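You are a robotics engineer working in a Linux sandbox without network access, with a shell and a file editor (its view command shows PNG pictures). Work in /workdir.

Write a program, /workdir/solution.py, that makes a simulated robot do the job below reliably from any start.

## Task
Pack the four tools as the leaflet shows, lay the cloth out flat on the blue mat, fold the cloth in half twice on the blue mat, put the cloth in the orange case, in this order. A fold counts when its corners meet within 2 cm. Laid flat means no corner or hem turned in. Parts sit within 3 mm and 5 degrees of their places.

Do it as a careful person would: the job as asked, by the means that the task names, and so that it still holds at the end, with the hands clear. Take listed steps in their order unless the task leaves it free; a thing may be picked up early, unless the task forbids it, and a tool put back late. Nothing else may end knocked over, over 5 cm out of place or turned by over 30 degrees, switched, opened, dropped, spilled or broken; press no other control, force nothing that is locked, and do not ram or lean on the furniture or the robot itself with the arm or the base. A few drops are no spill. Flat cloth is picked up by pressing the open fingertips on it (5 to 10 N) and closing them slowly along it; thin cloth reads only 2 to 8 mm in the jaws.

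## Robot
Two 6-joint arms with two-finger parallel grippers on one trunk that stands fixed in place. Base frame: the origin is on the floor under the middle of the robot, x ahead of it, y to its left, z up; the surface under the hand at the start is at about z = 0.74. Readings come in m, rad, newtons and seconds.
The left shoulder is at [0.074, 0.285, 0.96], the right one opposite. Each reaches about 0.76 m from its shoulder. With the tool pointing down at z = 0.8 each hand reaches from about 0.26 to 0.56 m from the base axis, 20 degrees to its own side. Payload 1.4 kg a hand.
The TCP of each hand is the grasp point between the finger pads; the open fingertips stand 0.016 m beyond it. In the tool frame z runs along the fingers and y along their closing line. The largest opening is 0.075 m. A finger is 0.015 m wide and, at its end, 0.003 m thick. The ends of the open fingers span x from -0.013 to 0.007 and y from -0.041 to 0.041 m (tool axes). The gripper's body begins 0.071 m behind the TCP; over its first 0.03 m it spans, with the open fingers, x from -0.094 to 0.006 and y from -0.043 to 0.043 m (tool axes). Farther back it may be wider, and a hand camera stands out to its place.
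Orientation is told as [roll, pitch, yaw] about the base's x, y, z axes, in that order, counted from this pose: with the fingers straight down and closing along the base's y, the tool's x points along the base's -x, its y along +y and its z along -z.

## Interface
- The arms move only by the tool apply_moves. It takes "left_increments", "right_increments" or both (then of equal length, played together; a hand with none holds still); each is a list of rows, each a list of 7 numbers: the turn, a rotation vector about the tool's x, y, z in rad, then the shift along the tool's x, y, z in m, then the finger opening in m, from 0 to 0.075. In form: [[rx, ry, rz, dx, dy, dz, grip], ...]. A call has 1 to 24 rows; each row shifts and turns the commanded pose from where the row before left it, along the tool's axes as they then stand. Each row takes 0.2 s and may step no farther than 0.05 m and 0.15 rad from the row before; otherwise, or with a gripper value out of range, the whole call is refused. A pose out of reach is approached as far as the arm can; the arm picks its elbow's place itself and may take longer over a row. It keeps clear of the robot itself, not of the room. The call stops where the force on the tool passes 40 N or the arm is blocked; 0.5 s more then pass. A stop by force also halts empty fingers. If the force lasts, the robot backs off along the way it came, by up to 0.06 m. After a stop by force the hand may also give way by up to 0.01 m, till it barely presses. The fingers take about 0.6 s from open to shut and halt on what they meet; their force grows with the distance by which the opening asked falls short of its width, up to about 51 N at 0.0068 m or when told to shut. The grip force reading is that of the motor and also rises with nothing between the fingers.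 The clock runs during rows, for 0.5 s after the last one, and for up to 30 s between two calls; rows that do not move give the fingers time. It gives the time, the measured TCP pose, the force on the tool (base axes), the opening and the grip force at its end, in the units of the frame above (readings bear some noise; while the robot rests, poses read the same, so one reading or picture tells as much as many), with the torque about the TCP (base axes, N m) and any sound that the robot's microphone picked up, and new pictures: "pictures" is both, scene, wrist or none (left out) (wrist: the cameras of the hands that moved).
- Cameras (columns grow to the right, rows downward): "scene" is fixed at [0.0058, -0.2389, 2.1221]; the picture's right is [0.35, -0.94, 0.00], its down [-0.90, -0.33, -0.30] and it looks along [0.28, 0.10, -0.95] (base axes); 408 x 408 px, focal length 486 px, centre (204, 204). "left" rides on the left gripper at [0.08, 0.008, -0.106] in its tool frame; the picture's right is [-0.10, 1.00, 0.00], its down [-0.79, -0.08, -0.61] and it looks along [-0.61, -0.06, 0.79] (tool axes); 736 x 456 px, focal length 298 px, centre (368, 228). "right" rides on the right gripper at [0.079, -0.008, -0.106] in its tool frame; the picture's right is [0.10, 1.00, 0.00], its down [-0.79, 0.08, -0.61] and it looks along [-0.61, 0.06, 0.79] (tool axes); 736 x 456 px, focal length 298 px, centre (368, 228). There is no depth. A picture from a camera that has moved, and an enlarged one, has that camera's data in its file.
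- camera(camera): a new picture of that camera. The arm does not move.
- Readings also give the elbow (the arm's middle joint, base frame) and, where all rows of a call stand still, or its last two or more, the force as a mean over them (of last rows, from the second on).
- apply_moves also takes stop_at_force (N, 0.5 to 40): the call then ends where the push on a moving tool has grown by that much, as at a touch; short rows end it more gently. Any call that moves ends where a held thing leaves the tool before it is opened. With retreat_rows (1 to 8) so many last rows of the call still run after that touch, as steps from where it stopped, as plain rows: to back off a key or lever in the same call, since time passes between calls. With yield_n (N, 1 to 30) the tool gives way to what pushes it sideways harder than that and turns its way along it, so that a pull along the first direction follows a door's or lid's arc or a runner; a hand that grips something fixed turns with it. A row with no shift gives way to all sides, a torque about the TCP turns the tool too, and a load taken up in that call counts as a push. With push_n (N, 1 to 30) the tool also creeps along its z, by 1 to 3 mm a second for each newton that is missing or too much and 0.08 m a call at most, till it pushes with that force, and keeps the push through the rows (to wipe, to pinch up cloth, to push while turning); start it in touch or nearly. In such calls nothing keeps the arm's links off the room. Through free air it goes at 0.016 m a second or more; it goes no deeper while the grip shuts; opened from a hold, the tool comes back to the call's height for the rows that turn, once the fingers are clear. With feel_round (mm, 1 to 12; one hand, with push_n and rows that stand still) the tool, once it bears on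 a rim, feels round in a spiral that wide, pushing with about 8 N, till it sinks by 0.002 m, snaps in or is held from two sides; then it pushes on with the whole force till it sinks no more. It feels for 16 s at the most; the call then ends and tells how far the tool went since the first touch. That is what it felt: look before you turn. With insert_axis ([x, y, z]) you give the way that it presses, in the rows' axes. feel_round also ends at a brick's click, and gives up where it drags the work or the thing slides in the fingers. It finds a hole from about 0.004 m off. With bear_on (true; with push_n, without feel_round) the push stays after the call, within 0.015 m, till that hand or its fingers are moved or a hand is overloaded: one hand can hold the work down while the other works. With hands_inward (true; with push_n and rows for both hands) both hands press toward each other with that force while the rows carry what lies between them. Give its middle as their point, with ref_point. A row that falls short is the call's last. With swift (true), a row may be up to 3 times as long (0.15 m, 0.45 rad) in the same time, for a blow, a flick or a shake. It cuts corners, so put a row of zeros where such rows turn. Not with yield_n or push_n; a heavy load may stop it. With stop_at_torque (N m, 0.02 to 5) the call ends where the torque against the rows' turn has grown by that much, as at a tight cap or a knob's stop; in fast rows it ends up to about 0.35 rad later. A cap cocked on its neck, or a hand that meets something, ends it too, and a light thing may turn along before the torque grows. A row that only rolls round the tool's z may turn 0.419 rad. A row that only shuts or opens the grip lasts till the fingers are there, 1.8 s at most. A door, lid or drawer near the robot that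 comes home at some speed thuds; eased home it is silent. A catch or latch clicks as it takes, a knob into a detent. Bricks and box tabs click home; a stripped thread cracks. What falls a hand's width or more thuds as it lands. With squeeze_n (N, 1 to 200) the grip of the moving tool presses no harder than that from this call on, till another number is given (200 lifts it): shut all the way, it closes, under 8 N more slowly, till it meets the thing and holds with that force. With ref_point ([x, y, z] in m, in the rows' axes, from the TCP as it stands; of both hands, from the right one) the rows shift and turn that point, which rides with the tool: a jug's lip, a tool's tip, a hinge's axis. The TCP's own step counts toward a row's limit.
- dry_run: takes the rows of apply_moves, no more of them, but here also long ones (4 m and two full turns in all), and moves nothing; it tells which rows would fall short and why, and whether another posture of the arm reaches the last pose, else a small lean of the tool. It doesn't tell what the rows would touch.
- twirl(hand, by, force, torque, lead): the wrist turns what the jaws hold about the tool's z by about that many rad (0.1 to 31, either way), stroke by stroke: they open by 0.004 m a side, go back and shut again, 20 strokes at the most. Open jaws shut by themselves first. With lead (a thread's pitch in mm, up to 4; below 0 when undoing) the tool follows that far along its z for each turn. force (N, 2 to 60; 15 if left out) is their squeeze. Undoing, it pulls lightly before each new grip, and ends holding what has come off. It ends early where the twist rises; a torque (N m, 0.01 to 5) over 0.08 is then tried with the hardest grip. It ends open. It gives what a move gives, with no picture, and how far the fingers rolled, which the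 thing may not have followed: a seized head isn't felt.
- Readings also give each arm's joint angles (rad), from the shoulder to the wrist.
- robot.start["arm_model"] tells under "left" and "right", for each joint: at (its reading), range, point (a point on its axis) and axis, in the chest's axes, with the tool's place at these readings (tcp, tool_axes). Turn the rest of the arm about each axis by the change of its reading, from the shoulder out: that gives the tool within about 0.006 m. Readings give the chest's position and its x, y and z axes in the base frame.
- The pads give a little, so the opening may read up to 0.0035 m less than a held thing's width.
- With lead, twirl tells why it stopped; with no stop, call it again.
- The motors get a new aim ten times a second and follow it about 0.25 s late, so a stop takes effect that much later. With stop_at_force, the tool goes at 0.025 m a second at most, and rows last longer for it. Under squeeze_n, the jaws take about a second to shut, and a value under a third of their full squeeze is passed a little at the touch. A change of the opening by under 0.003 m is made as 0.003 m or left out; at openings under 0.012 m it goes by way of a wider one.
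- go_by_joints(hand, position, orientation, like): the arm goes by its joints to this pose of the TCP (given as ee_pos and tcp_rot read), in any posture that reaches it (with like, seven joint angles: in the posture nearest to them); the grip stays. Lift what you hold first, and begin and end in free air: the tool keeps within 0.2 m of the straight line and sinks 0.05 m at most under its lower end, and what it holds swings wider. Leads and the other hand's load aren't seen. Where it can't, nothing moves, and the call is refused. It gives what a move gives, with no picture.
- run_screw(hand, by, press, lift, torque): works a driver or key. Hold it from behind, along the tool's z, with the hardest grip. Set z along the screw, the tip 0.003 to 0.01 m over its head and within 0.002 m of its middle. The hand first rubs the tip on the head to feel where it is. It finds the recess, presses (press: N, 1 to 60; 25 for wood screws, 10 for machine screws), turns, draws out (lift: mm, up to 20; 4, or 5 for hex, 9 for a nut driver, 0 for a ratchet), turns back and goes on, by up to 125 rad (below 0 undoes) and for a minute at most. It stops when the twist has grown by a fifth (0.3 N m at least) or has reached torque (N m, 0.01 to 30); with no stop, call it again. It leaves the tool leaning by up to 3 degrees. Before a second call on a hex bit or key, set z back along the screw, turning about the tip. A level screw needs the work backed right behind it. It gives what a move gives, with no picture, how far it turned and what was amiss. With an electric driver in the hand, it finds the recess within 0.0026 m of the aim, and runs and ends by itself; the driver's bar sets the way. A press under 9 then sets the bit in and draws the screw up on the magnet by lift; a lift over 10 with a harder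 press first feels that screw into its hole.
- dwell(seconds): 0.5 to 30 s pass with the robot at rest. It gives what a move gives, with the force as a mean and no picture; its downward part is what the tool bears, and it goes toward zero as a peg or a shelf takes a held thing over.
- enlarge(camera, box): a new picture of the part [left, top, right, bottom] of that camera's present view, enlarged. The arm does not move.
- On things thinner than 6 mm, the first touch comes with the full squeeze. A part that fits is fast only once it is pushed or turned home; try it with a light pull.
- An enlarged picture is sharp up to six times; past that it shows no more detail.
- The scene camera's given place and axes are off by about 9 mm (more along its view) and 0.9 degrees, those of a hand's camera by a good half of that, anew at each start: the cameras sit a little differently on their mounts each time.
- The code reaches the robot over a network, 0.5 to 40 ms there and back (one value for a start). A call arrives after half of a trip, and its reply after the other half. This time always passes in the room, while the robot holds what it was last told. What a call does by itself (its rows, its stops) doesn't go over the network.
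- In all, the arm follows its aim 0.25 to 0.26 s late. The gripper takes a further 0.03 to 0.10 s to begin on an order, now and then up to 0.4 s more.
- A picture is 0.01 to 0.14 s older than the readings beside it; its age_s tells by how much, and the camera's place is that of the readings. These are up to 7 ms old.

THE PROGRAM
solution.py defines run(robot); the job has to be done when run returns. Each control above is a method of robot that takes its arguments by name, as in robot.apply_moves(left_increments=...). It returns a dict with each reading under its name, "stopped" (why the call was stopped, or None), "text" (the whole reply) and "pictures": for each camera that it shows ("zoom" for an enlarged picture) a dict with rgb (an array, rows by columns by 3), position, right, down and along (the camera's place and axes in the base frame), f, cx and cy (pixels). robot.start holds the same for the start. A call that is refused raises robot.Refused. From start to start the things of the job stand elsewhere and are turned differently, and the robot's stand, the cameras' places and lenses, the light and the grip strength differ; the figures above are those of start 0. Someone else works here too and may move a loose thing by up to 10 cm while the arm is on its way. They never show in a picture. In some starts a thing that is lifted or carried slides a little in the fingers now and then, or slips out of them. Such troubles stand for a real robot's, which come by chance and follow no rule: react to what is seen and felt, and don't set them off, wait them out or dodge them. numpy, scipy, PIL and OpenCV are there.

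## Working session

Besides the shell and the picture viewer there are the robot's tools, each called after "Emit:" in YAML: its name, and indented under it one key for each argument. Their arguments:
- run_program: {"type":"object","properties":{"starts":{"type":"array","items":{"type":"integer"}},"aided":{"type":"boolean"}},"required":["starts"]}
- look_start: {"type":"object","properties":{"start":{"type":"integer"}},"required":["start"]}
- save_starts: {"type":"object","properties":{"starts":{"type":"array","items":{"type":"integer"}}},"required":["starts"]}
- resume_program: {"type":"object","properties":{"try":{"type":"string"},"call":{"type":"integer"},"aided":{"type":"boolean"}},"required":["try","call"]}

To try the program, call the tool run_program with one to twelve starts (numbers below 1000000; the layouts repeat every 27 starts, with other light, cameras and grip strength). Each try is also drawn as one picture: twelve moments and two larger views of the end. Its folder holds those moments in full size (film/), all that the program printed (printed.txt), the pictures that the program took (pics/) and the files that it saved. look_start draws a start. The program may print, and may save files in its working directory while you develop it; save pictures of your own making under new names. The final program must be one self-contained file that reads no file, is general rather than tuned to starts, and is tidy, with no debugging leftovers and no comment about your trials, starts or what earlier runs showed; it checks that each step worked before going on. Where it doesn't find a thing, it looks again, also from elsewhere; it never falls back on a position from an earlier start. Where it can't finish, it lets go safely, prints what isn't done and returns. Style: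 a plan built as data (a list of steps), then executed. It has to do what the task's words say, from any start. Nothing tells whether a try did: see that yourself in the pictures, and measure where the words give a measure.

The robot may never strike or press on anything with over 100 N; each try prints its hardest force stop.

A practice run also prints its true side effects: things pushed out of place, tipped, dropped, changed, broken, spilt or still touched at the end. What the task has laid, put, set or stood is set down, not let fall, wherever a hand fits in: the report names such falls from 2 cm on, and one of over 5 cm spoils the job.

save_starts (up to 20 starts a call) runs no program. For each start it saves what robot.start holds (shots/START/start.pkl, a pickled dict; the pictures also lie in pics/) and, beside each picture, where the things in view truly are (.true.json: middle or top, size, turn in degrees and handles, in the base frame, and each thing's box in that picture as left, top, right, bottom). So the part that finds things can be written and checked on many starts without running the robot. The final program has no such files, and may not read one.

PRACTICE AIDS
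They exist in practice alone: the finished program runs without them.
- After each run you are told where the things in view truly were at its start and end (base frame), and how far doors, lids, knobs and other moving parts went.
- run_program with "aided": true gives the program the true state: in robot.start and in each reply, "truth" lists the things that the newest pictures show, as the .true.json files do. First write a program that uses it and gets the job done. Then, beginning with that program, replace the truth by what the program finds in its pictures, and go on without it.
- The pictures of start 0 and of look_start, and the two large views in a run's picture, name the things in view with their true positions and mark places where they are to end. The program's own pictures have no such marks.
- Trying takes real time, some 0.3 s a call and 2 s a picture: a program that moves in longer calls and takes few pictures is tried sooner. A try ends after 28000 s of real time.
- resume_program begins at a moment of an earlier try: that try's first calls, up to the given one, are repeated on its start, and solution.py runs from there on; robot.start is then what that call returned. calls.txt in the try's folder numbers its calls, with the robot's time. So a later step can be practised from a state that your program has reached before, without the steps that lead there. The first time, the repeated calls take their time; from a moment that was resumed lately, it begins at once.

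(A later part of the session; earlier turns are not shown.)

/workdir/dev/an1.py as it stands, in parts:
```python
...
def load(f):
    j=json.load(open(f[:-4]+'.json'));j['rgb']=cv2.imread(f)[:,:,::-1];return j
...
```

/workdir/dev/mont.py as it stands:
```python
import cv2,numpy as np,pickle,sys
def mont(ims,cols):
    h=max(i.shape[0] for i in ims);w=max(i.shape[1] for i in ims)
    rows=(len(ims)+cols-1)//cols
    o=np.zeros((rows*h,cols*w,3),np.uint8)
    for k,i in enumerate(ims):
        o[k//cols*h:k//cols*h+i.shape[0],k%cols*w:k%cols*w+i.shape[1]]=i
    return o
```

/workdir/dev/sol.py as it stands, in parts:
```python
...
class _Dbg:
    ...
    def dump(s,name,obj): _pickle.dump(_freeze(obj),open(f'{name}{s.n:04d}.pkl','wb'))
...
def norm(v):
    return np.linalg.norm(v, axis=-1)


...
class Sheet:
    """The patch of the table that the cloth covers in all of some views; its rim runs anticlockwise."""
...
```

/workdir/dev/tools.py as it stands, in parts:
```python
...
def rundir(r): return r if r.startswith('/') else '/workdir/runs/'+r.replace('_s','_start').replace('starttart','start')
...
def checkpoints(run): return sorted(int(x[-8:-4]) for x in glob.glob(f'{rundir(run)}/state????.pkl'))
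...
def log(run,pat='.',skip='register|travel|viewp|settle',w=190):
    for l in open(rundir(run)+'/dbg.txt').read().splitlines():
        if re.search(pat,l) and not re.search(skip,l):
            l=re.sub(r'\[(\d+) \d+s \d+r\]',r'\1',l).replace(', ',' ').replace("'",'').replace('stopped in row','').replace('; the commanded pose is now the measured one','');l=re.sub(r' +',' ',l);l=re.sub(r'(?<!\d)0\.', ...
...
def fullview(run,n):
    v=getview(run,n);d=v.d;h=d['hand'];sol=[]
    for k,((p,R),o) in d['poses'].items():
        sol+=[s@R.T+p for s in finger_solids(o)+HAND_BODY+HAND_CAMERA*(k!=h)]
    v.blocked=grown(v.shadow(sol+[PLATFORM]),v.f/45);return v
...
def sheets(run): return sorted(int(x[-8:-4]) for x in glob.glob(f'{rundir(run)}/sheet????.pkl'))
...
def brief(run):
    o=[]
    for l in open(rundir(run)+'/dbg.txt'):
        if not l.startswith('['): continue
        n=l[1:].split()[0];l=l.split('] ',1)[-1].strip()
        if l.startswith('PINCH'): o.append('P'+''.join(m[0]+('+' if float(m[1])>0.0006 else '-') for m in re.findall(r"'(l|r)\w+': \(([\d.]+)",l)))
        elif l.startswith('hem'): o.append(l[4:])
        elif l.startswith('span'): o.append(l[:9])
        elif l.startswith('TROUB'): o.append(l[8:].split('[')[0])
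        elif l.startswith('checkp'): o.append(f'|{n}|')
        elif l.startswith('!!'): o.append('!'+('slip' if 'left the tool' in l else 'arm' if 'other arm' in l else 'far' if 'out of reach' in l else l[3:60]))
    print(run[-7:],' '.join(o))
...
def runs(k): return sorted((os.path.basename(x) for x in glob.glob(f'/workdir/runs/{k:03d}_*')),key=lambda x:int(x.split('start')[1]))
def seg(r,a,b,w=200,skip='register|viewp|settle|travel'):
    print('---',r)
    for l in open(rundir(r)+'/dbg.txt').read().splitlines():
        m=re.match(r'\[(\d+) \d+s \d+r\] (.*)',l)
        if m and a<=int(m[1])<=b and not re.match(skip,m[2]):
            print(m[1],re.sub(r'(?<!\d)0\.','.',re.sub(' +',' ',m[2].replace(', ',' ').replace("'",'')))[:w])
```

View /workdir/dev/m1.png

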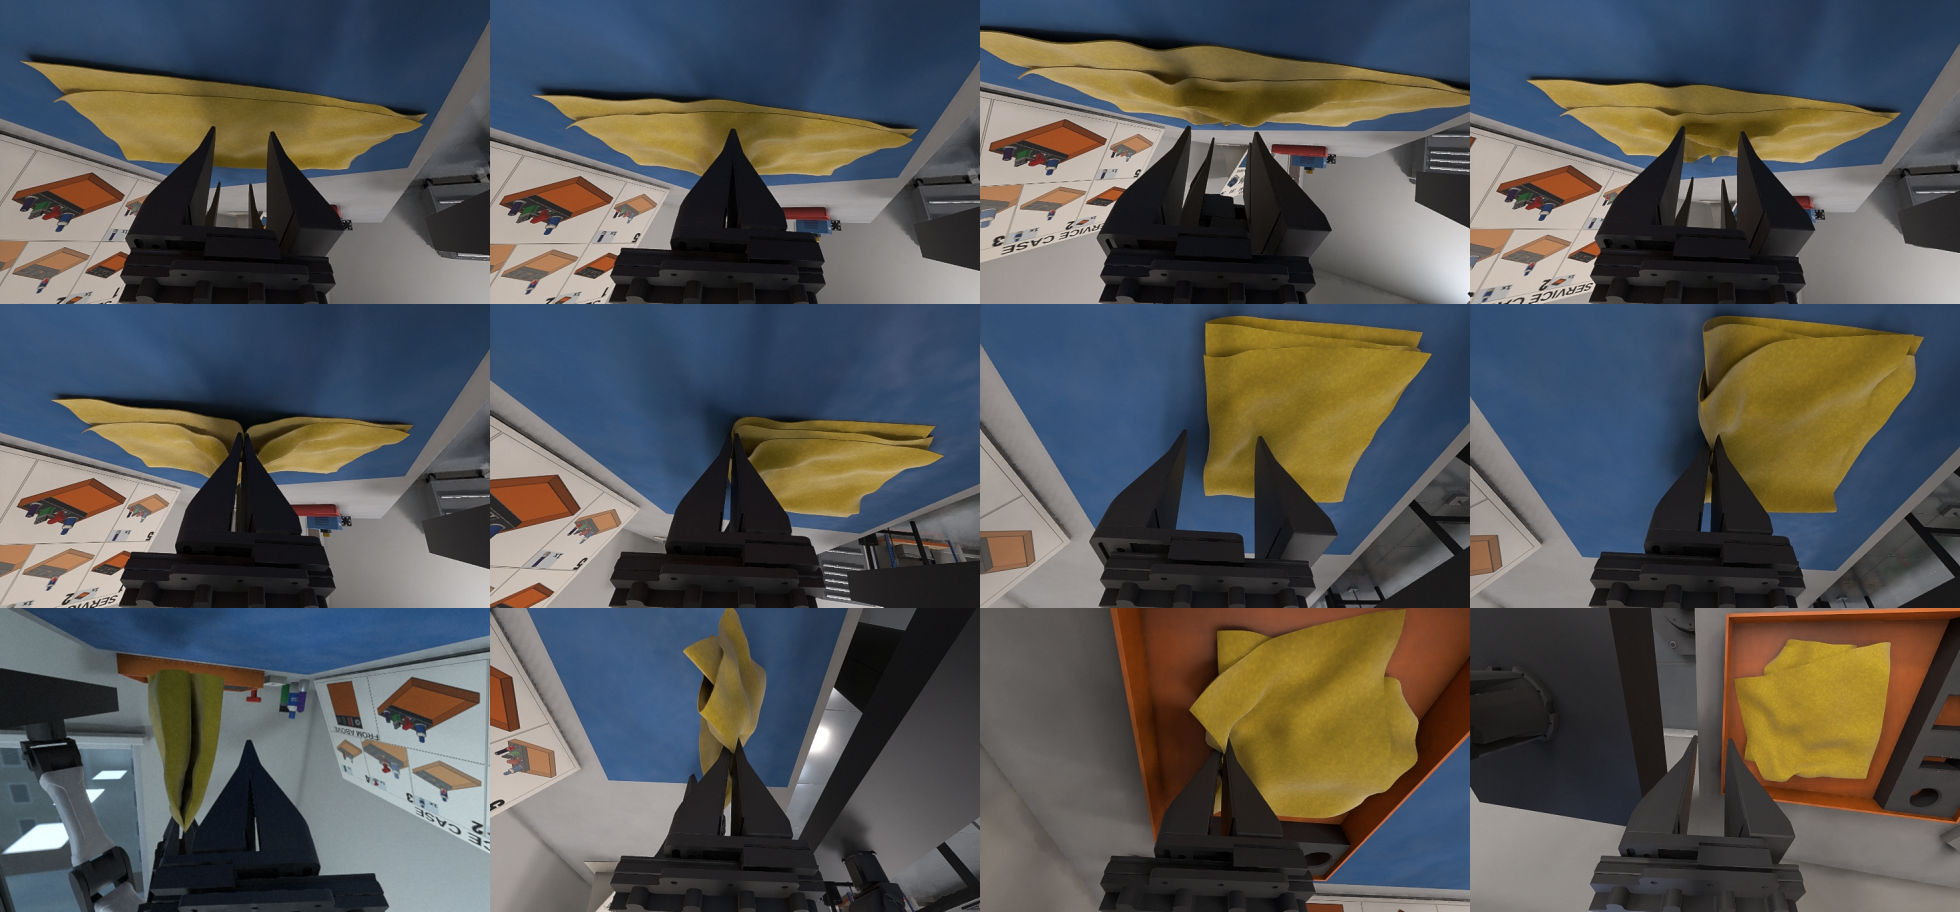

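View /workdir/dev/m2.png

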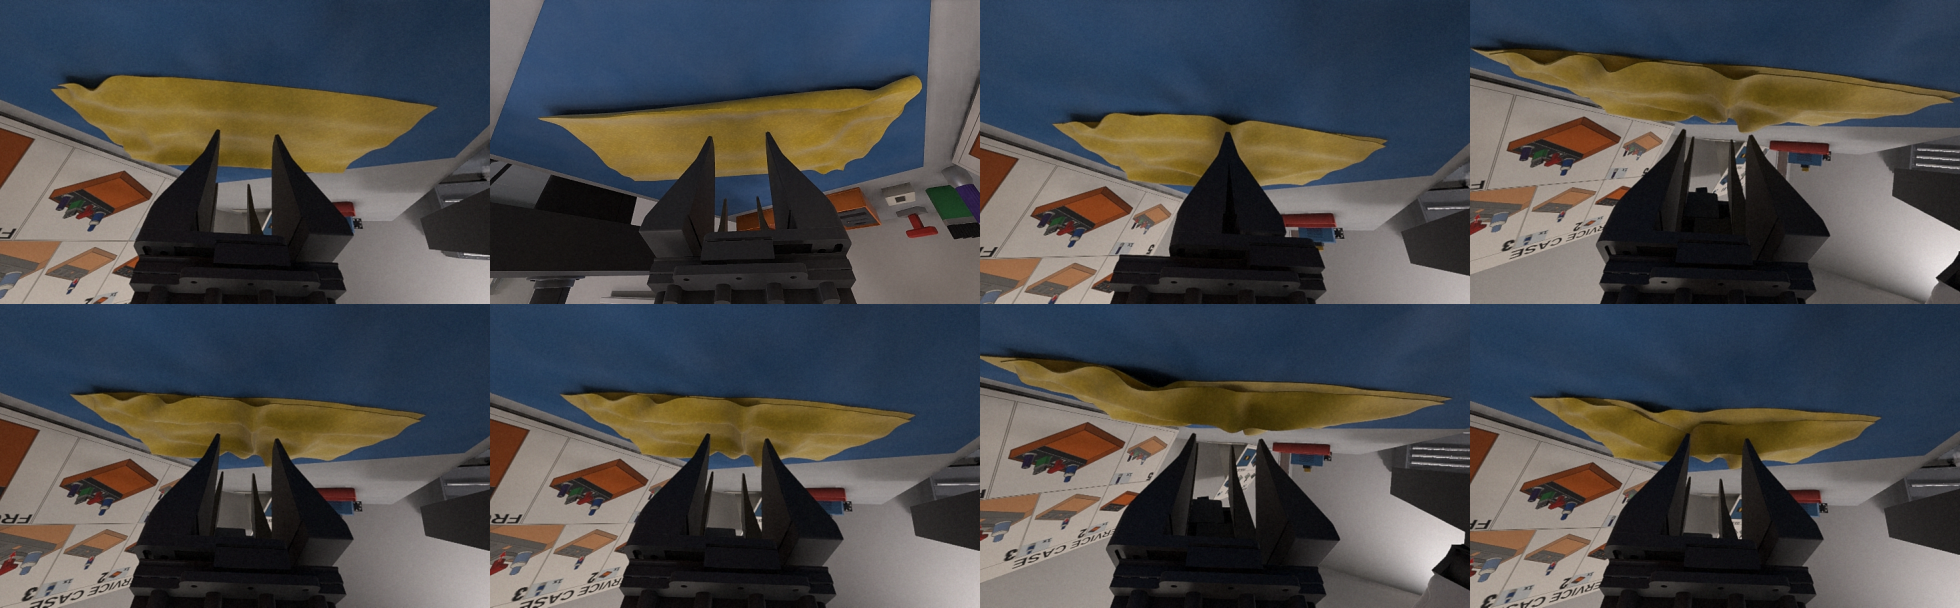

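```bash
cd /workdir/dev; python - <<'E'
from tools import *
import ast,collections
rows=[]
for r in runs(25):
    stop=set();far=False
    for l in open(rundir(r)+'/dbg.txt'):
        m=re.match(r'\[(\d+) \d+s \d+r\] (.*)',l)
        if not m: continue
        n,l=int(m[1]),m[2]
        if l.startswith('pressed'): pr=ast.literal_eval(l[8:]);stop=set()
        elif 'left the tool' in l: stop.add(l.split('(')[1].split()[0]+l.split('row')[1].split()[0])
        elif l.startswith('shut'): sh=ast.literal_eval(l[5:]);st=set(stop)
        elif l.startswith('PINCH'):
            w=float(l.split()[1]);d=ast.literal_eval(l[l.index('{'):])
            for h,(o,att,p) in d.items(): rows.append((r[9:],n,h,w,o,sh[h][0],att,p,pr[h],sh[h][1],st))
good=[x for x in rows if norm(np.array(x[8][:2]))<9]
print(len(rows),len(good))
for w in(.04,.048,.058): g=[x for x in good if x[3]==w];print(w,len(g),np.mean([x[4]>6e-4 for x in g]))
for x in good:
    if x[4]<=6e-4 or x[10] or x[4]>0.003: print(*x)
E
```

```text
199 159
0.04 132 0.8257575757575758
0.048 20 0.8
0.058 6 0.8333333333333334
0 40 right 0.04 0.0 0.0 [163.0, 6.0] [0.459, 0.066] [-0.0, -2.0, 1.0] [-1.0, 4.0, -2.0] set()
0 119 right 0.04 0.0 0.0 [87.0, -4.0] [0.506, -0.121] [-3.0, 6.0, -0.0] [7.0, 5.0, -1.0] set()
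0 146 left 0.04 0.0015 0.0061 [-90.0, 0.0] [0.391, 0.165] [-0.0, 0.0, 0.0] [1.0, -1.0, -0.0] {'left2'}
0 146 right 0.04 0.0001 0.0004 [90.0, 0.0] [0.393, -0.114] [-2.0, 4.0, 0.0] [-1.0, 3.0, 0.0] {'left2'}
0 155 right 0.048 0.0022 0.0022 [90.0, 0.0] [0.393, -0.114] [-1.0, 2.0, 0.0] [-1.0, 2.0, 0.0] {'right2'}
0 175 right 0.04 0.0 0.0 [56.0, 28.0] [0.348, -0.051] [-2.0, -2.0, -0.0] [0.0, -1.0, -0.0] {'left4'}
0 175 left 0.04 0.0018 0.0018 [-124.0, 18.0] [0.432, 0.07] [-1.0, 2.0, -1.0] [-7.0, 5.0, -1.0] {'left4'}
1 13 left 0.04 0.0 0.0 [87.0, 0.0] [0.483, 0.481] [-0.0, -1.0, 0.0] [7.0, 0.0, -0.0] set()
4 26 right 0.04 0.0017 0.0017 [-9.0, -14.0] [0.327, 0.092] [2.0, -0.0, 3.0] [2.0, 2.0, 2.0] {'right6'}
4 40 right 0.04 0.0 0.0 [138.0, 0.0] [0.512, -0.088] [-0.0, -2.0, 0.0] [4.0, 2.0, 0.0] set()
4 45 right 0.048 0.0 0.0 [138.0, 0.0] [0.51, -0.085] [0.0, -3.0, -0.0] [3.0, 0.0, -0.0] set()
4 139 right 0.04 0.0 0.0 [100.0, 0.0] [0.509, -0.09] [-6.0, 1.0, 1.0] [3.0, 2.0, 0.0] set()
5 16 left 0.04 0.0042 0.0045 [92.0, 0.0] [0.345, 0.521] [0.0, 1.0, -0.0] [-6.0, -3.0, -0.0] {'left5'}
5 29 right 0.04 0.0017 0.0017 [13.0, -4.0] [0.354, 0.076] [-1.0, -1.0, 1.0] [-2.0, 1.0, 2.0] {'right6'}
5 44 right 0.04 0.0 0.0 [-70.0, -25.0] [0.433, 0.154] [2.0, -4.0, -0.0] [12.0, 0.0, -1.0] set()
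5 167 left 0.04 0.0 0.0 [-91.0, 2.0] [0.47, 0.215] [-6.0, -5.0, 2.0] [2.0, -4.0, 2.0] set()
7 25 right 0.04 0.0 0.0 [24.0, -10.0] [0.35, 0.03] [3.0, 1.0, -0.0] [2.0, 0.0, -0.0] set()
8 14 left 0.04 0.0019 0.0019 [-35.0, 0.0] [0.397, 0.262] [-1.0, 1.0, -1.0] [-6.0, -2.0, -1.0] {'left6'}
11 91 left 0.04 0.0 0.0 [27.0, 15.0] [0.524, 0.151] [-3.0, 0.0, 0.0] [-5.0, 5.0, 0.0] set()
11 97 left 0.048 0.0 0.0 [51.0, 8.0] [0.518, 0.148] [-2.0, -2.0, -0.0] [-6.0, 2.0, 0.0] set()
11 103 left 0.058 0.0 0.0 [56.0, 4.0] [0.512, 0.144] [-2.0, -1.0, -0.0] [-7.0, 4.0, 0.0] set()
12 25 right 0.04 0.0067 0.0082 [-62.0, -6.0] [0.451, 0.075] [-3.0, -2.0, 1.0] [-9.0, -4.0, 1.0] set()
12 39 right 0.04 0.0 0.0 [130.0, 11.0] [0.409, 0.036] [-1.0, -2.0, 0.0] [4.0, 2.0, -0.0] set()
12 96 left 0.04 0.0 0.0 [-22.0, 19.0] [0.504, -0.032] [-2.0, 1.0, 0.0] [-6.0, -7.0, -0.0] set()
14 25 right 0.04 0.0 0.0 [13.0, -18.0] [0.31, 0.038] [4.0, 1.0, 1.0] [3.0, -1.0, 1.0] set()
14 64 right 0.04 0.0 0.0 [-33.0, 10.0] [0.489, -0.076] [-2.0, -2.0, 2.0] [-4.0, -5.0, 2.0] set()
18 41 right 0.04 0.0 0.0 [148.0, -8.0] [0.497, 0.038] [-2.0, -0.0, 0.0] [-1.0, 4.0, -0.0] set()
25 13 left 0.04 0.0 0.0 [78.0, 1.0] [0.413, 0.423] [-2.0, -1.0, 0.0] [-1.0, -1.0, 0.0] set()
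25 30 right 0.04 0.0006 0.0006 [37.0, 0.0] [0.355, 0.011] [1.0, -0.0, 2.0] [-2.0, 3.0, 2.0] set()
25 49 right 0.04 0.0 0.0 [139.0, 0.0] [0.528, -0.046] [-2.0, -2.0, 0.0] [1.0, 4.0, -0.0] set()
25 73 left 0.04 0.0 0.008 [-49.0, 2.0] [0.356, 0.026] [1.0, 2.0, 1.0] [-10.0, -5.0, 1.0] set()
25 94 right 0.04 0.0 0.0 [27.0, 23.0] [0.495, 0.091] [0.0, -2.0, 1.0] [-0.0, -3.0, 0.0] set()
25 94 left 0.04 0.0 0.0 [25.0, 2.0] [0.276, 0.097] [-0.0, 2.0, 2.0] [-1.0, 6.0, 2.0] set()
25 101 right 0.048 0.0 0.0011 [27.0, 23.0] [0.495, 0.091] [-1.0, -4.0, -0.0] [-3.0, -0.0, -0.0] set()
25 101 left 0.048 0.0 0.0 [29.0, 2.0] [0.278, 0.093] [-2.0, 0.0, 2.0] [-3.0, 7.0, 2.0] set()
25 169 right 0.04 0.0061 0.0065 [91.0, 0.0] [0.402, -0.145] [-2.0, -0.0, 1.0] [1.0, -0.0, 1.0] set()
25 186 right 0.04 0.0 0.0 [56.0, 29.0] [0.345, -0.076] [-5.0, -4.0, 0.0] [-5.0, -5.0, -0.0] set()
```

```bash
cd /workdir/dev; cat > q6.py <<'E'
from tools import *
out=[]
for k in (21,25):
  for r in runs(k):
    S=sheets(r)
    for c in checkpoints(r):
        s=max([x for x in S if x<c],default=None)
        if s is None or c-s>2: continue
        d=pickle.load(open(f'{rundir(r)}/sheet{s:04d}.pkl','rb'));st=pickle.load(open(f'{rundir(r)}/state{c:04d}.pkl','rb'))
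        if 'trailing' not in st['extra']: continue
        sh=Sheet([fullview(r,i) for i in d['views']]);sh.views=None;del sh.bare,sh.mask;sh.depths=sh.depths.astype(np.float16)
        out.append((r,c,sh,st['truth']['cloth'],st['extra']['trailing'],st['rig']['mat']))
pickle.dump(out,open('/tmp/sheets.pkl','wb'));print(len(out))
E
time python q6.py
```

```text
183
real	0m33.368s
user	0m30.538s
sys	0m2.848s
```

```bash
cd /workdir/dev && wc -l src/*.py *.py && cat src/10_geometry.py src/15_shapes.py
```

```text
    66 src/05_dbg.py
   187 src/10_geometry.py
    82 src/15_shapes.py
   205 src/20_vision.py
   128 src/30_arm.py
   297 src/40_rig.py
   107 src/60_sheet.py
   408 src/70_cloth.py
    93 src/75_fold.py
    75 an1.py
    39 an2.py
    34 an3.py
    13 build.py
    18 e1.py
    42 e10.py
    12 e11.py
    20 e12.py
    44 e13.py
    11 e14.py
    13 e15.py
    20 e2.py
    21 e3.py
    29 e3b.py
    23 e4.py
    23 e4b.py
    60 e5.py
    76 e6.py
    59 e7.py
    18 e8.py
    40 e9.py
    27 kin0.py
    63 lib0.py
    88 lib1.py
   100 mock.py
     8 mont.py
     8 q1.py
    25 q2.py
    29 q3.py
    22 q4.py
    16 q5.py
    13 q6.py
  1574 sol.py
     9 t1.py
    24 t2.py
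    13 t3.py
    12 t4.py
    98 tools.py
    43 views.py
    41 x0.py
  4476 total
"""Pack the service case, spread the cloth, fold it twice and put it in the case."""
import functools
import itertools

import cv2
import numpy as np
from scipy import ndimage, optimize
from scipy.spatial import cKDTree
from scipy.spatial.transform import Rotation

TABLE_Z = 0.740
MAT_Z = 0.742
MAT_HALF = np.array([0.200, 0.205])
OPEN = 0.075
TIP = 0.016
UP = np.array([0.0, 0.0, 1.0])
SIDE = {"left": 1, "right": -1}
OTHER = {"left": "right", "right": "left"}


class Trouble(Exception):
    """A step did not have the wanted result."""


# ---------------------------------------------------------------- geometry

DOWN = np.diag([-1.0, 1.0, -1.0])


def rot(axis, angle):
    """The rotation about the x, y or z axis (0, 1, 2) by an angle, or one for each of many angles."""
    i, j = (axis + 1) % 3, (axis + 2) % 3
    R = np.zeros(np.shape(angle) + (3, 3))
    R[..., axis, axis] = 1
    R[..., i, i] = R[..., j, j] = np.cos(angle)
    R[..., j, i], R[..., i, j] = np.sin(angle), -np.sin(angle)
    return R


rot_x, rot_y, rot_z = (functools.partial(rot, axis) for axis in range(3))


def exp_rot(v):
    return cv2.Rodrigues(np.array(v, float))[0]


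def log_rot(R):
    return Rotation.from_matrix(R).as_rotvec()


def aim(heading=0.0, tilt=0.0, bank=0.0, spin=0.0):
    """Tool axes with the fingers' wide side to a heading, tilted from the vertical toward it and banked to its left."""
    return rot_z(heading) @ rot_y(-np.asarray(tilt)) @ rot_x(bank) @ rot_z(spin) @ DOWN


def attitude(R):
    """The heading, tilt and bank of tool axes."""
    M = R @ DOWN
    return np.array([bearing(M[:, 0]), np.arcsin(np.clip(M[2, 0], -1, 1)), np.arctan2(M[2, 1], M[2, 2])])


def turned(R, v):
    return (R @ np.asarray(v)[..., None])[..., 0]


def parts(v):
    """The components of a vector or of many vectors, one by one."""
    return np.moveaxis(np.asarray(v, float), -1, 0)


def norm(v):
    return np.linalg.norm(v, axis=-1)


def unit(v):
    v = np.asarray(v, float)
    return v / (norm(v)[..., None] + 1e-12)


def at(xy, z):
    """The point or points xy at the height z."""
    xy = np.asarray(xy, float)[..., :2]
    return np.concatenate([xy, np.broadcast_to(np.asarray(z, float)[..., None], xy.shape[:-1] + (1,))], -1)


def bearing(v):
    return np.arctan2(*parts(v)[1::-1])


def along(angle):
    return np.stack([np.cos(angle), np.sin(angle)], -1)


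def left_of(v):
    return np.stack([-v[..., 1], v[..., 0]], -1)


def wrap(angle, period=2 * np.pi):
    return (angle + period / 2) % period - period / 2


def place(pose, points):
    """Points of a thing that stands at pose = (x, y, yaw), in the base frame."""
    points = np.asarray(points, float)
    n = points.shape[-1]
    return points @ rot_z(pose[2])[:n, :n].T + np.array([pose[0], pose[1], 0.0])[:n]


def rectangle(half):
    return np.array([[-1, -1], [1, -1], [1, 1], [-1, 1]]) * np.asarray(half)


def minimise(cost, seeds, spread, rounds=5, count=100):
    """Search at random around the best so far; cost rates many candidates at once. Gives the best one."""
    draw = np.random.default_rng(0).standard_normal
    tried = np.array(seeds, float)
    for shrink in np.geomspace(1, 0.12, rounds):
        best = tried[np.argsort(cost(tried))[:4]]
        around = best[np.arange(count) % len(best)]
        tried = np.concatenate([best, around + shrink * np.asarray(spread) * draw(around.shape)])
    return tried[np.argmin(cost(tried))]


# -------------------------------------------------------------- kinematics

JOINT_LOW = np.array([-2.583, -1.536, 0.035, -1.536, 0.035, -2.059])
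JOINT_HIGH = np.array([3.019, 2.059, 3.054, 1.536, 3.107, 2.059])
UPPER_ARM, FOREARM, WRIST = 0.264, np.array([0.245, 0.0, 0.06]), 0.074
WRIST_TO_TCP = np.array([0.044, 0.0, 0.1663])


def shoulder(hand):
    return np.array([0.06, 0.3 * SIDE[hand], 0.96])


def forward(hand, q):
    """TCP position, tool axes, and a point on and the direction of each joint's axis, of one posture or many."""
    s, q = SIDE[hand], parts(q)
    R = rot_z(-s * q[0])
    points, axes = [np.broadcast_to(shoulder(hand), R.shape[:-1])], [-s * R[..., 2]]
    for link, turn in (([0.02, 0, 0], q[1]), ([0, 0, UPPER_ARM], q[2] - np.pi / 2), (FOREARM, q[3] - np.pi / 2)):
        points.append(points[-1] + R @ link)
        axes.append(R[..., 1])
        R = R @ rot_y(turn)
    points += [points[-1] - WRIST * R[..., 2]] * 2
    axes.append(s * R[..., 0])
    R = R @ rot_x(s * (q[4] - np.pi / 2))
    axes.append(s * R[..., 2])
    R = R @ rot_z(s * q[5]) @ DOWN
    return points[-1] + R @ WRIST_TO_TCP, R, np.stack(points, -2), np.stack(axes, -2)


def inverse(hand, p, R):
    """Elbow-up joint angles for one tool pose or many; one that is too far gets an overstretched elbow."""
    s = SIDE[hand]
    w = p - R @ WRIST_TO_TCP - shoulder(hand)
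    heading = bearing(w)
    M = rot_z(-heading) @ R @ DOWN
    pitch = np.arctan2(M[..., 0, 2], M[..., 2, 2])
    x = norm(w[..., :2]) - 0.02 + WRIST * np.sin(pitch)
    z = w[..., 2] + WRIST * np.cos(pitch)
    fore = norm(FOREARM)
    wanted = (x * x + z * z - UPPER_ARM ** 2 - fore ** 2) / (2 * UPPER_ARM * fore)
    c = np.clip(wanted, -1, 1)
    bend = np.arccos(c)
    lift = np.arctan2(x, z) - np.arctan2(fore * np.sin(bend), UPPER_ARM + fore * c)
    elbow = bend + np.arctan2(FOREARM[2], FOREARM[0]) + c - wanted
    return np.stack([-s * heading, lift, elbow, pitch + np.pi - lift - elbow,
                     np.pi / 2 - s * np.arcsin(np.clip(M[..., 1, 2], -1, 1)),
                     s * np.arctan2(M[..., 1, 0], M[..., 1, 1])], -1)


def joint_room(q):
    """How far a posture is from the nearest joint limit and from the stretched elbow."""
    return np.minimum(np.minimum(q - JOINT_LOW, JOINT_HIGH - q).min(-1), (q[..., 2] - 0.40) / 2)


def gravity_torque(hand, q):
    p, R, points, axes = forward(hand, q)
    base, upper, elbow, fore, wrist, _ = np.moveaxis(points, -2, 0)
    centres = np.stack([base, (upper + elbow) / 2, (elbow + fore) / 2, wrist, wrist + 0.03 * R[..., 2],
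                        p + R @ [-0.035, 0, -0.1]], -2)
    borne = np.triu(np.ones((6, 6))) * -9.81 * np.array([0, 1.2, 1.0, 0.45, 0.4, 0.7])
    lever = borne @ centres - points * borne.sum(1)[:, None]
    return lever[..., 1] * axes[..., 0] - lever[..., 0] * axes[..., 1]


# ------------------------------------------------------------------ shapes

def box(xs, ys, zs):
    return np.array([[x, y, z] for x in xs for y in ys for z in zs], float)


# Cross-sections of a finger: z, least x, greatest x, thickness.
FINGER = ((0.016, -0.007, 0.008, 0.003), (0.0, -0.013, 0.008, 0.006), (-0.02, -0.030, 0.008, 0.012),
          (-0.036, -0.055, 0.008, 0.019), (-0.048, -0.094, 0.008, 0.024), (-0.064, -0.094, 0.008, 0.028))
HAND_BODY = [box((-0.094, 0.004), (-0.045, 0.045), (-0.058, -0.075)),
             box((-0.090, 0.000), (-0.043, 0.043), (-0.075, -0.098)),
             box((-0.075, -0.013), (-0.031, 0.031), (-0.098, -0.200))]
HAND_CAMERA = [box((-0.020, 0.080), (-0.012, 0.012), (-0.115, -0.130)),
               box((0.070, 0.104), (-0.022, 0.022), (-0.103, -0.138))]
HAND_BALLS = np.array([[0, 0, 0.004, 0.013], [-0.008, 0, -0.018, 0.018], [-0.02, 0, -0.042, 0.026],
                       [-0.048, 0, -0.05, 0.02], [-0.078, 0.02, -0.056, 0.016], [-0.078, -0.02, -0.056, 0.016],
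                       [-0.044, 0, -0.125, 0.034], [-0.044, 0, -0.16, 0.038], [0.087, 0, -0.12, 0.024]]
                      + [[x, 0, -0.122, 0.014] for x in (0, 0.028, 0.056)]
                      + [[x, y, -0.078, 0.024] for x in (-0.076, -0.045, -0.012) for y in (-0.024, 0.024)])
WRIST_BALLS = np.array([[-0.039, 0, 0, 0.046], [0, 0, 0, 0.038], [0, 0, 0.04, 0.035]]
                       + [[x, y, 0.07, 0.024] for x, y in ((0.016, 0), (-0.016, 0), (0, 0.016), (0, -0.016))])
BALL_RADII = np.r_[HAND_BALLS[:, 3], WRIST_BALLS[:, 3], [0.047] * 8, [0.05] * 5]
HAND_CORNERS = np.vstack([box((-0.094, 0.008), (-0.05, 0.05), (-0.05,)), HAND_CAMERA[1]])
PLATFORM = box((-0.155, 0.155), (-0.47, 0.47), (0.79, 0.865))
LATTICE = np.array([np.einsum("i,j,k->ijk", [1 - a, a], [1 - b, b], [1 - c, c]).ravel()
                    for a, b, c in box(np.linspace(0, 1, 4), (0, 0.5, 1), (0, 0.5, 1))])


def finger_solids(opening):
    solids = []
    for side in (-1, 1):
        rings = [box((low, high), (side * opening / 2, side * (opening / 2 + thick)), (z,))
                 for z, low, high, thick in FINGER]
        solids += [np.stack(pair, 1).reshape(8, 3) for pair in zip(rings, rings[1:])]
    return solids


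@functools.lru_cache(maxsize=None)
def hand_points(opening_mm):
    return np.vstack([LATTICE @ solid for solid in finger_solids(opening_mm / 1000) + HAND_BODY + HAND_CAMERA])


def carried(points, p, R):
    """Points given in the tool frame, at one tool pose or at each of many."""
    return points @ R.swapaxes(-1, -2) + p[..., None, :]


def link_balls(p, R, joints, axes):
    """Centres of the balls that cover an arm from its fingertips to its shoulder."""
    _, upper, elbow, fore, wrist, _ = np.moveaxis(joints, -2, 0)
    down, side = (wrist - fore) / WRIST, axes[..., 3, :]
    return np.concatenate([carried(HAND_BALLS[:, :3], p, R),
                           carried(WRIST_BALLS[:, :3], wrist, np.stack([down, side, np.cross(down, side)], -1)),
                           np.linspace(fore, elbow, 8, axis=-2), np.linspace(elbow, upper, 6, axis=-2)[..., 1:, :]], -2)


def ball_gap(first, second, radii):
    """The least gap between two sets of balls, given the sums of their radii."""
    first, second = first.astype(np.float32), second.astype(np.float32)
    squares = (first ** 2).sum(-1)[..., None] + (second ** 2).sum(-1)[..., None, :] - 2 * first @ second.swapaxes(-1, -2)
    return (np.sqrt(np.abs(squares)) - np.float32(radii)).min((-1, -2))


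class Block:
    """An upright obstacle: a box at pose (x, y, yaw), rounded by radius; its -x face may lean back."""

    def __init__(self, pose, half, top, bottom=TABLE_Z, radius=0.0, lean=0.0):
        self.pose, self.half, self.top, self.bottom = np.array(pose, float), np.array(half, float), top, bottom
        self.radius, self.lean = radius, lean

    def distance(self, points):
        local = (points[..., :2] - self.pose[:2]) @ rot_z(self.pose[2])[:2, :2]
        z = points[..., 2]
        beyond = np.abs(local) - self.half
        if self.lean:
            face = (-self.half[0] - local[..., 0]) * np.cos(self.lean) + (z - self.bottom) * np.sin(self.lean)
            beyond[..., 0] = np.maximum(beyond[..., 0], face)
        flat = norm(np.maximum(beyond, 0)) + np.minimum(beyond.max(-1), 0) - self.radius
        rise = np.maximum(z - self.top, self.bottom - z)
        return np.hypot(np.maximum(flat, 0), np.maximum(rise, 0)) + np.minimum(np.maximum(flat, rise), 0)
```

```bash
cd /workdir/dev && cat src/30_arm.py
```

```text
# ------------------------------------------------------------- calibration

OFFSET, SAG, BASE_SHIFT, BASE_TURN, MOUNT_SHIFT, MOUNT_TURN = (
    slice(0, 6), slice(6, 12), slice(12, 15), slice(15, 18), slice(18, 21), slice(21, 24))
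MODEL_MEAN = np.r_[np.zeros(6), np.radians([0, 0.05, 0.1, 0.22, 0.3, 0]), 0, 0, 0, 0, -0.017, 0, np.zeros(6)]
MODEL_SPREAD = np.r_[np.radians([1, 1, 1, 2.5, 2.5, 3]), np.radians([0.01, 0.05, 0.15, 0.2, 0.4, 0.05]),
                     0.025, 0.025, 0.008, 0.006, 0.006, 0.04, [0.006] * 3, [0.008] * 3]
VIEW_SPREAD = np.diag(np.r_[[0.0006] * 3, [0.002] * 3] ** 2)
STIFFNESS = np.array([80, 80, 80, 12, 12, 12.0])
PLAY_BY_TRAVEL = np.radians([-0.12, 0, 0, 0, -0.04, -0.05])
PLAY_BY_WEIGHT = np.radians([0, 0, 0, 0.12, 0.09, 0.1])


class Arm:
    """One arm: its readings, its command, and a model of where its hand and camera truly are."""

    def __init__(self, hand, start):
        self.hand = hand
        self.model = MODEL_MEAN.copy()
        self.spread = np.diag(MODEL_SPREAD ** 2)
        self.sightings = []
        self.tip_sights = None
        self.travel = np.zeros(6)
        self.q = None
        self.read(start)
        self.command = self.reading
        self.grip = min(self.opening, OPEN)
        camera = View(start["pictures"][hand])
        self.gain = camera.gain
        p, R = self.reading
        self.mount = R.T @ (camera.p - p), R.T @ camera.R

    def read(self, reply):
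        hand = self.hand
        self.reading = (np.array(reply[hand + "_ee_pos"], float),
                        Rotation.from_euler("xyz", reply[hand + "_tcp_rot"]).as_matrix() @ DOWN)
        q = inverse(hand, *self.reading)
        if joint_room(q) < -0.05:
            q = np.delete(reply[hand + "_joint angles"], 2)
        if self.q is not None:
            self.travel = np.clip(self.travel + (q - self.q) / 0.003, -1, 1)
        self.q = q
        self.opening = reply[hand + "_opening"]
        self.force = np.array(reply.get(hand + "_mean force", reply[hand + "_contact_force"]), float)

    def slack(self, q, travel):
        torque = gravity_torque(self.hand, q)
        return (self.model[OFFSET] + self.model[SAG] * torque + PLAY_BY_TRAVEL * travel
                + PLAY_BY_WEIGHT * np.tanh(torque / 0.05))

    def true_pose(self, q, travel=0):
        p, R, points, axes = forward(self.hand, q + self.slack(q, travel))
        turn, base = exp_rot(self.model[BASE_TURN]), shoulder(self.hand)
        shift = base + self.model[BASE_SHIFT] - turn @ base
        return p @ turn.T + shift, turn @ R, points @ turn.T + shift, axes @ turn.T

    @property
    def pose(self):
        return self.true_pose(self.q, self.travel)[:2]

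    def joints_for(self, p, R):
        """The joint readings at which the hand truly has a pose."""
        turn, base = exp_rot(self.model[BASE_TURN]), shoulder(self.hand)
        q = inverse(self.hand, base + (p - base - self.model[BASE_SHIFT]) @ turn, turn.T @ R)
        return q - self.slack(q - self.model[OFFSET], 0)

    def strained(self, q, force):
        """The posture to command so that the soft arm, held up in the posture q, pushes with its fingertips."""
        p, R, points, axes = forward(self.hand, q)
        return q + np.cross(axes, (p + TIP * R[..., 2])[..., None, :] - points) @ force / STIFFNESS

    def pressing(self, p, R, newtons, sideways=(0.0, 0.0)):
        return self.true_pose(self.strained(self.joints_for(p, R), at(sideways, -newtons)))[:2]

    @property
    def holding(self):
        return self.grip == 0 and self.opening > 0.0006

    @property
    def tip(self):
        p, R = self.pose
        return p + TIP * R[:, 2]

    @property
    def balls(self):
        return link_balls(*self.true_pose(self.q))

    def solids(self, with_camera):
        p, R = self.pose
        return [s @ R.T + p for s in finger_solids(self.opening) + HAND_BODY + HAND_CAMERA * with_camera]

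    def lens(self):
        """The camera's place and axes in the tool frame."""
        return self.mount[0] + self.model[MOUNT_SHIFT], exp_rot(self.model[MOUNT_TURN]) @ self.mount[1]

    def camera(self, q, travel):
        """The camera's true pose and the slopes of that pose by the model's values."""
        p, R, points, axes = self.true_pose(q, travel)
        lens_p, lens_R = self.lens()
        eye = p + R @ lens_p
        slopes = np.zeros((6, len(self.model)))
        slopes[:, OFFSET] = np.hstack([np.cross(axes, eye - points), axes]).T
        slopes[:, SAG] = slopes[:, OFFSET] * gravity_torque(self.hand, q)
        slopes[:3, BASE_SHIFT] = np.eye(3)
        slopes[:, BASE_TURN] = np.hstack([np.cross(np.eye(3), eye - points[0]), np.eye(3)]).T
        slopes[:3, MOUNT_SHIFT] = slopes[3:, MOUNT_TURN] = R
        return eye, R @ lens_R, slopes

    def learn(self, view, evidence):
        """Take in a view that was registered on the mat."""
        information, gradient = evidence
        soften = np.linalg.inv(np.eye(6) + information @ VIEW_SPREAD)
        self.sightings.append((self.q, self.travel, view.p, view.R, soften @ information, soften @ gradient))
        self.refit()

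    def refit(self):
        for _ in range(3):
            normal = np.diag(MODEL_SPREAD ** -2.0)
            pull = normal @ (self.model - MODEL_MEAN)
            for q, travel, seen_p, seen_R, information, gradient in self.sightings:
                p, R, slopes = self.camera(q, travel)
                gap = np.r_[p - seen_p, log_rot(R @ seen_R.T)]
                normal += slopes.T @ information @ slopes
                pull += slopes.T @ (information @ gap + gradient)
            self.spread = np.linalg.inv(normal)
            self.model = self.model - self.spread @ pull
```

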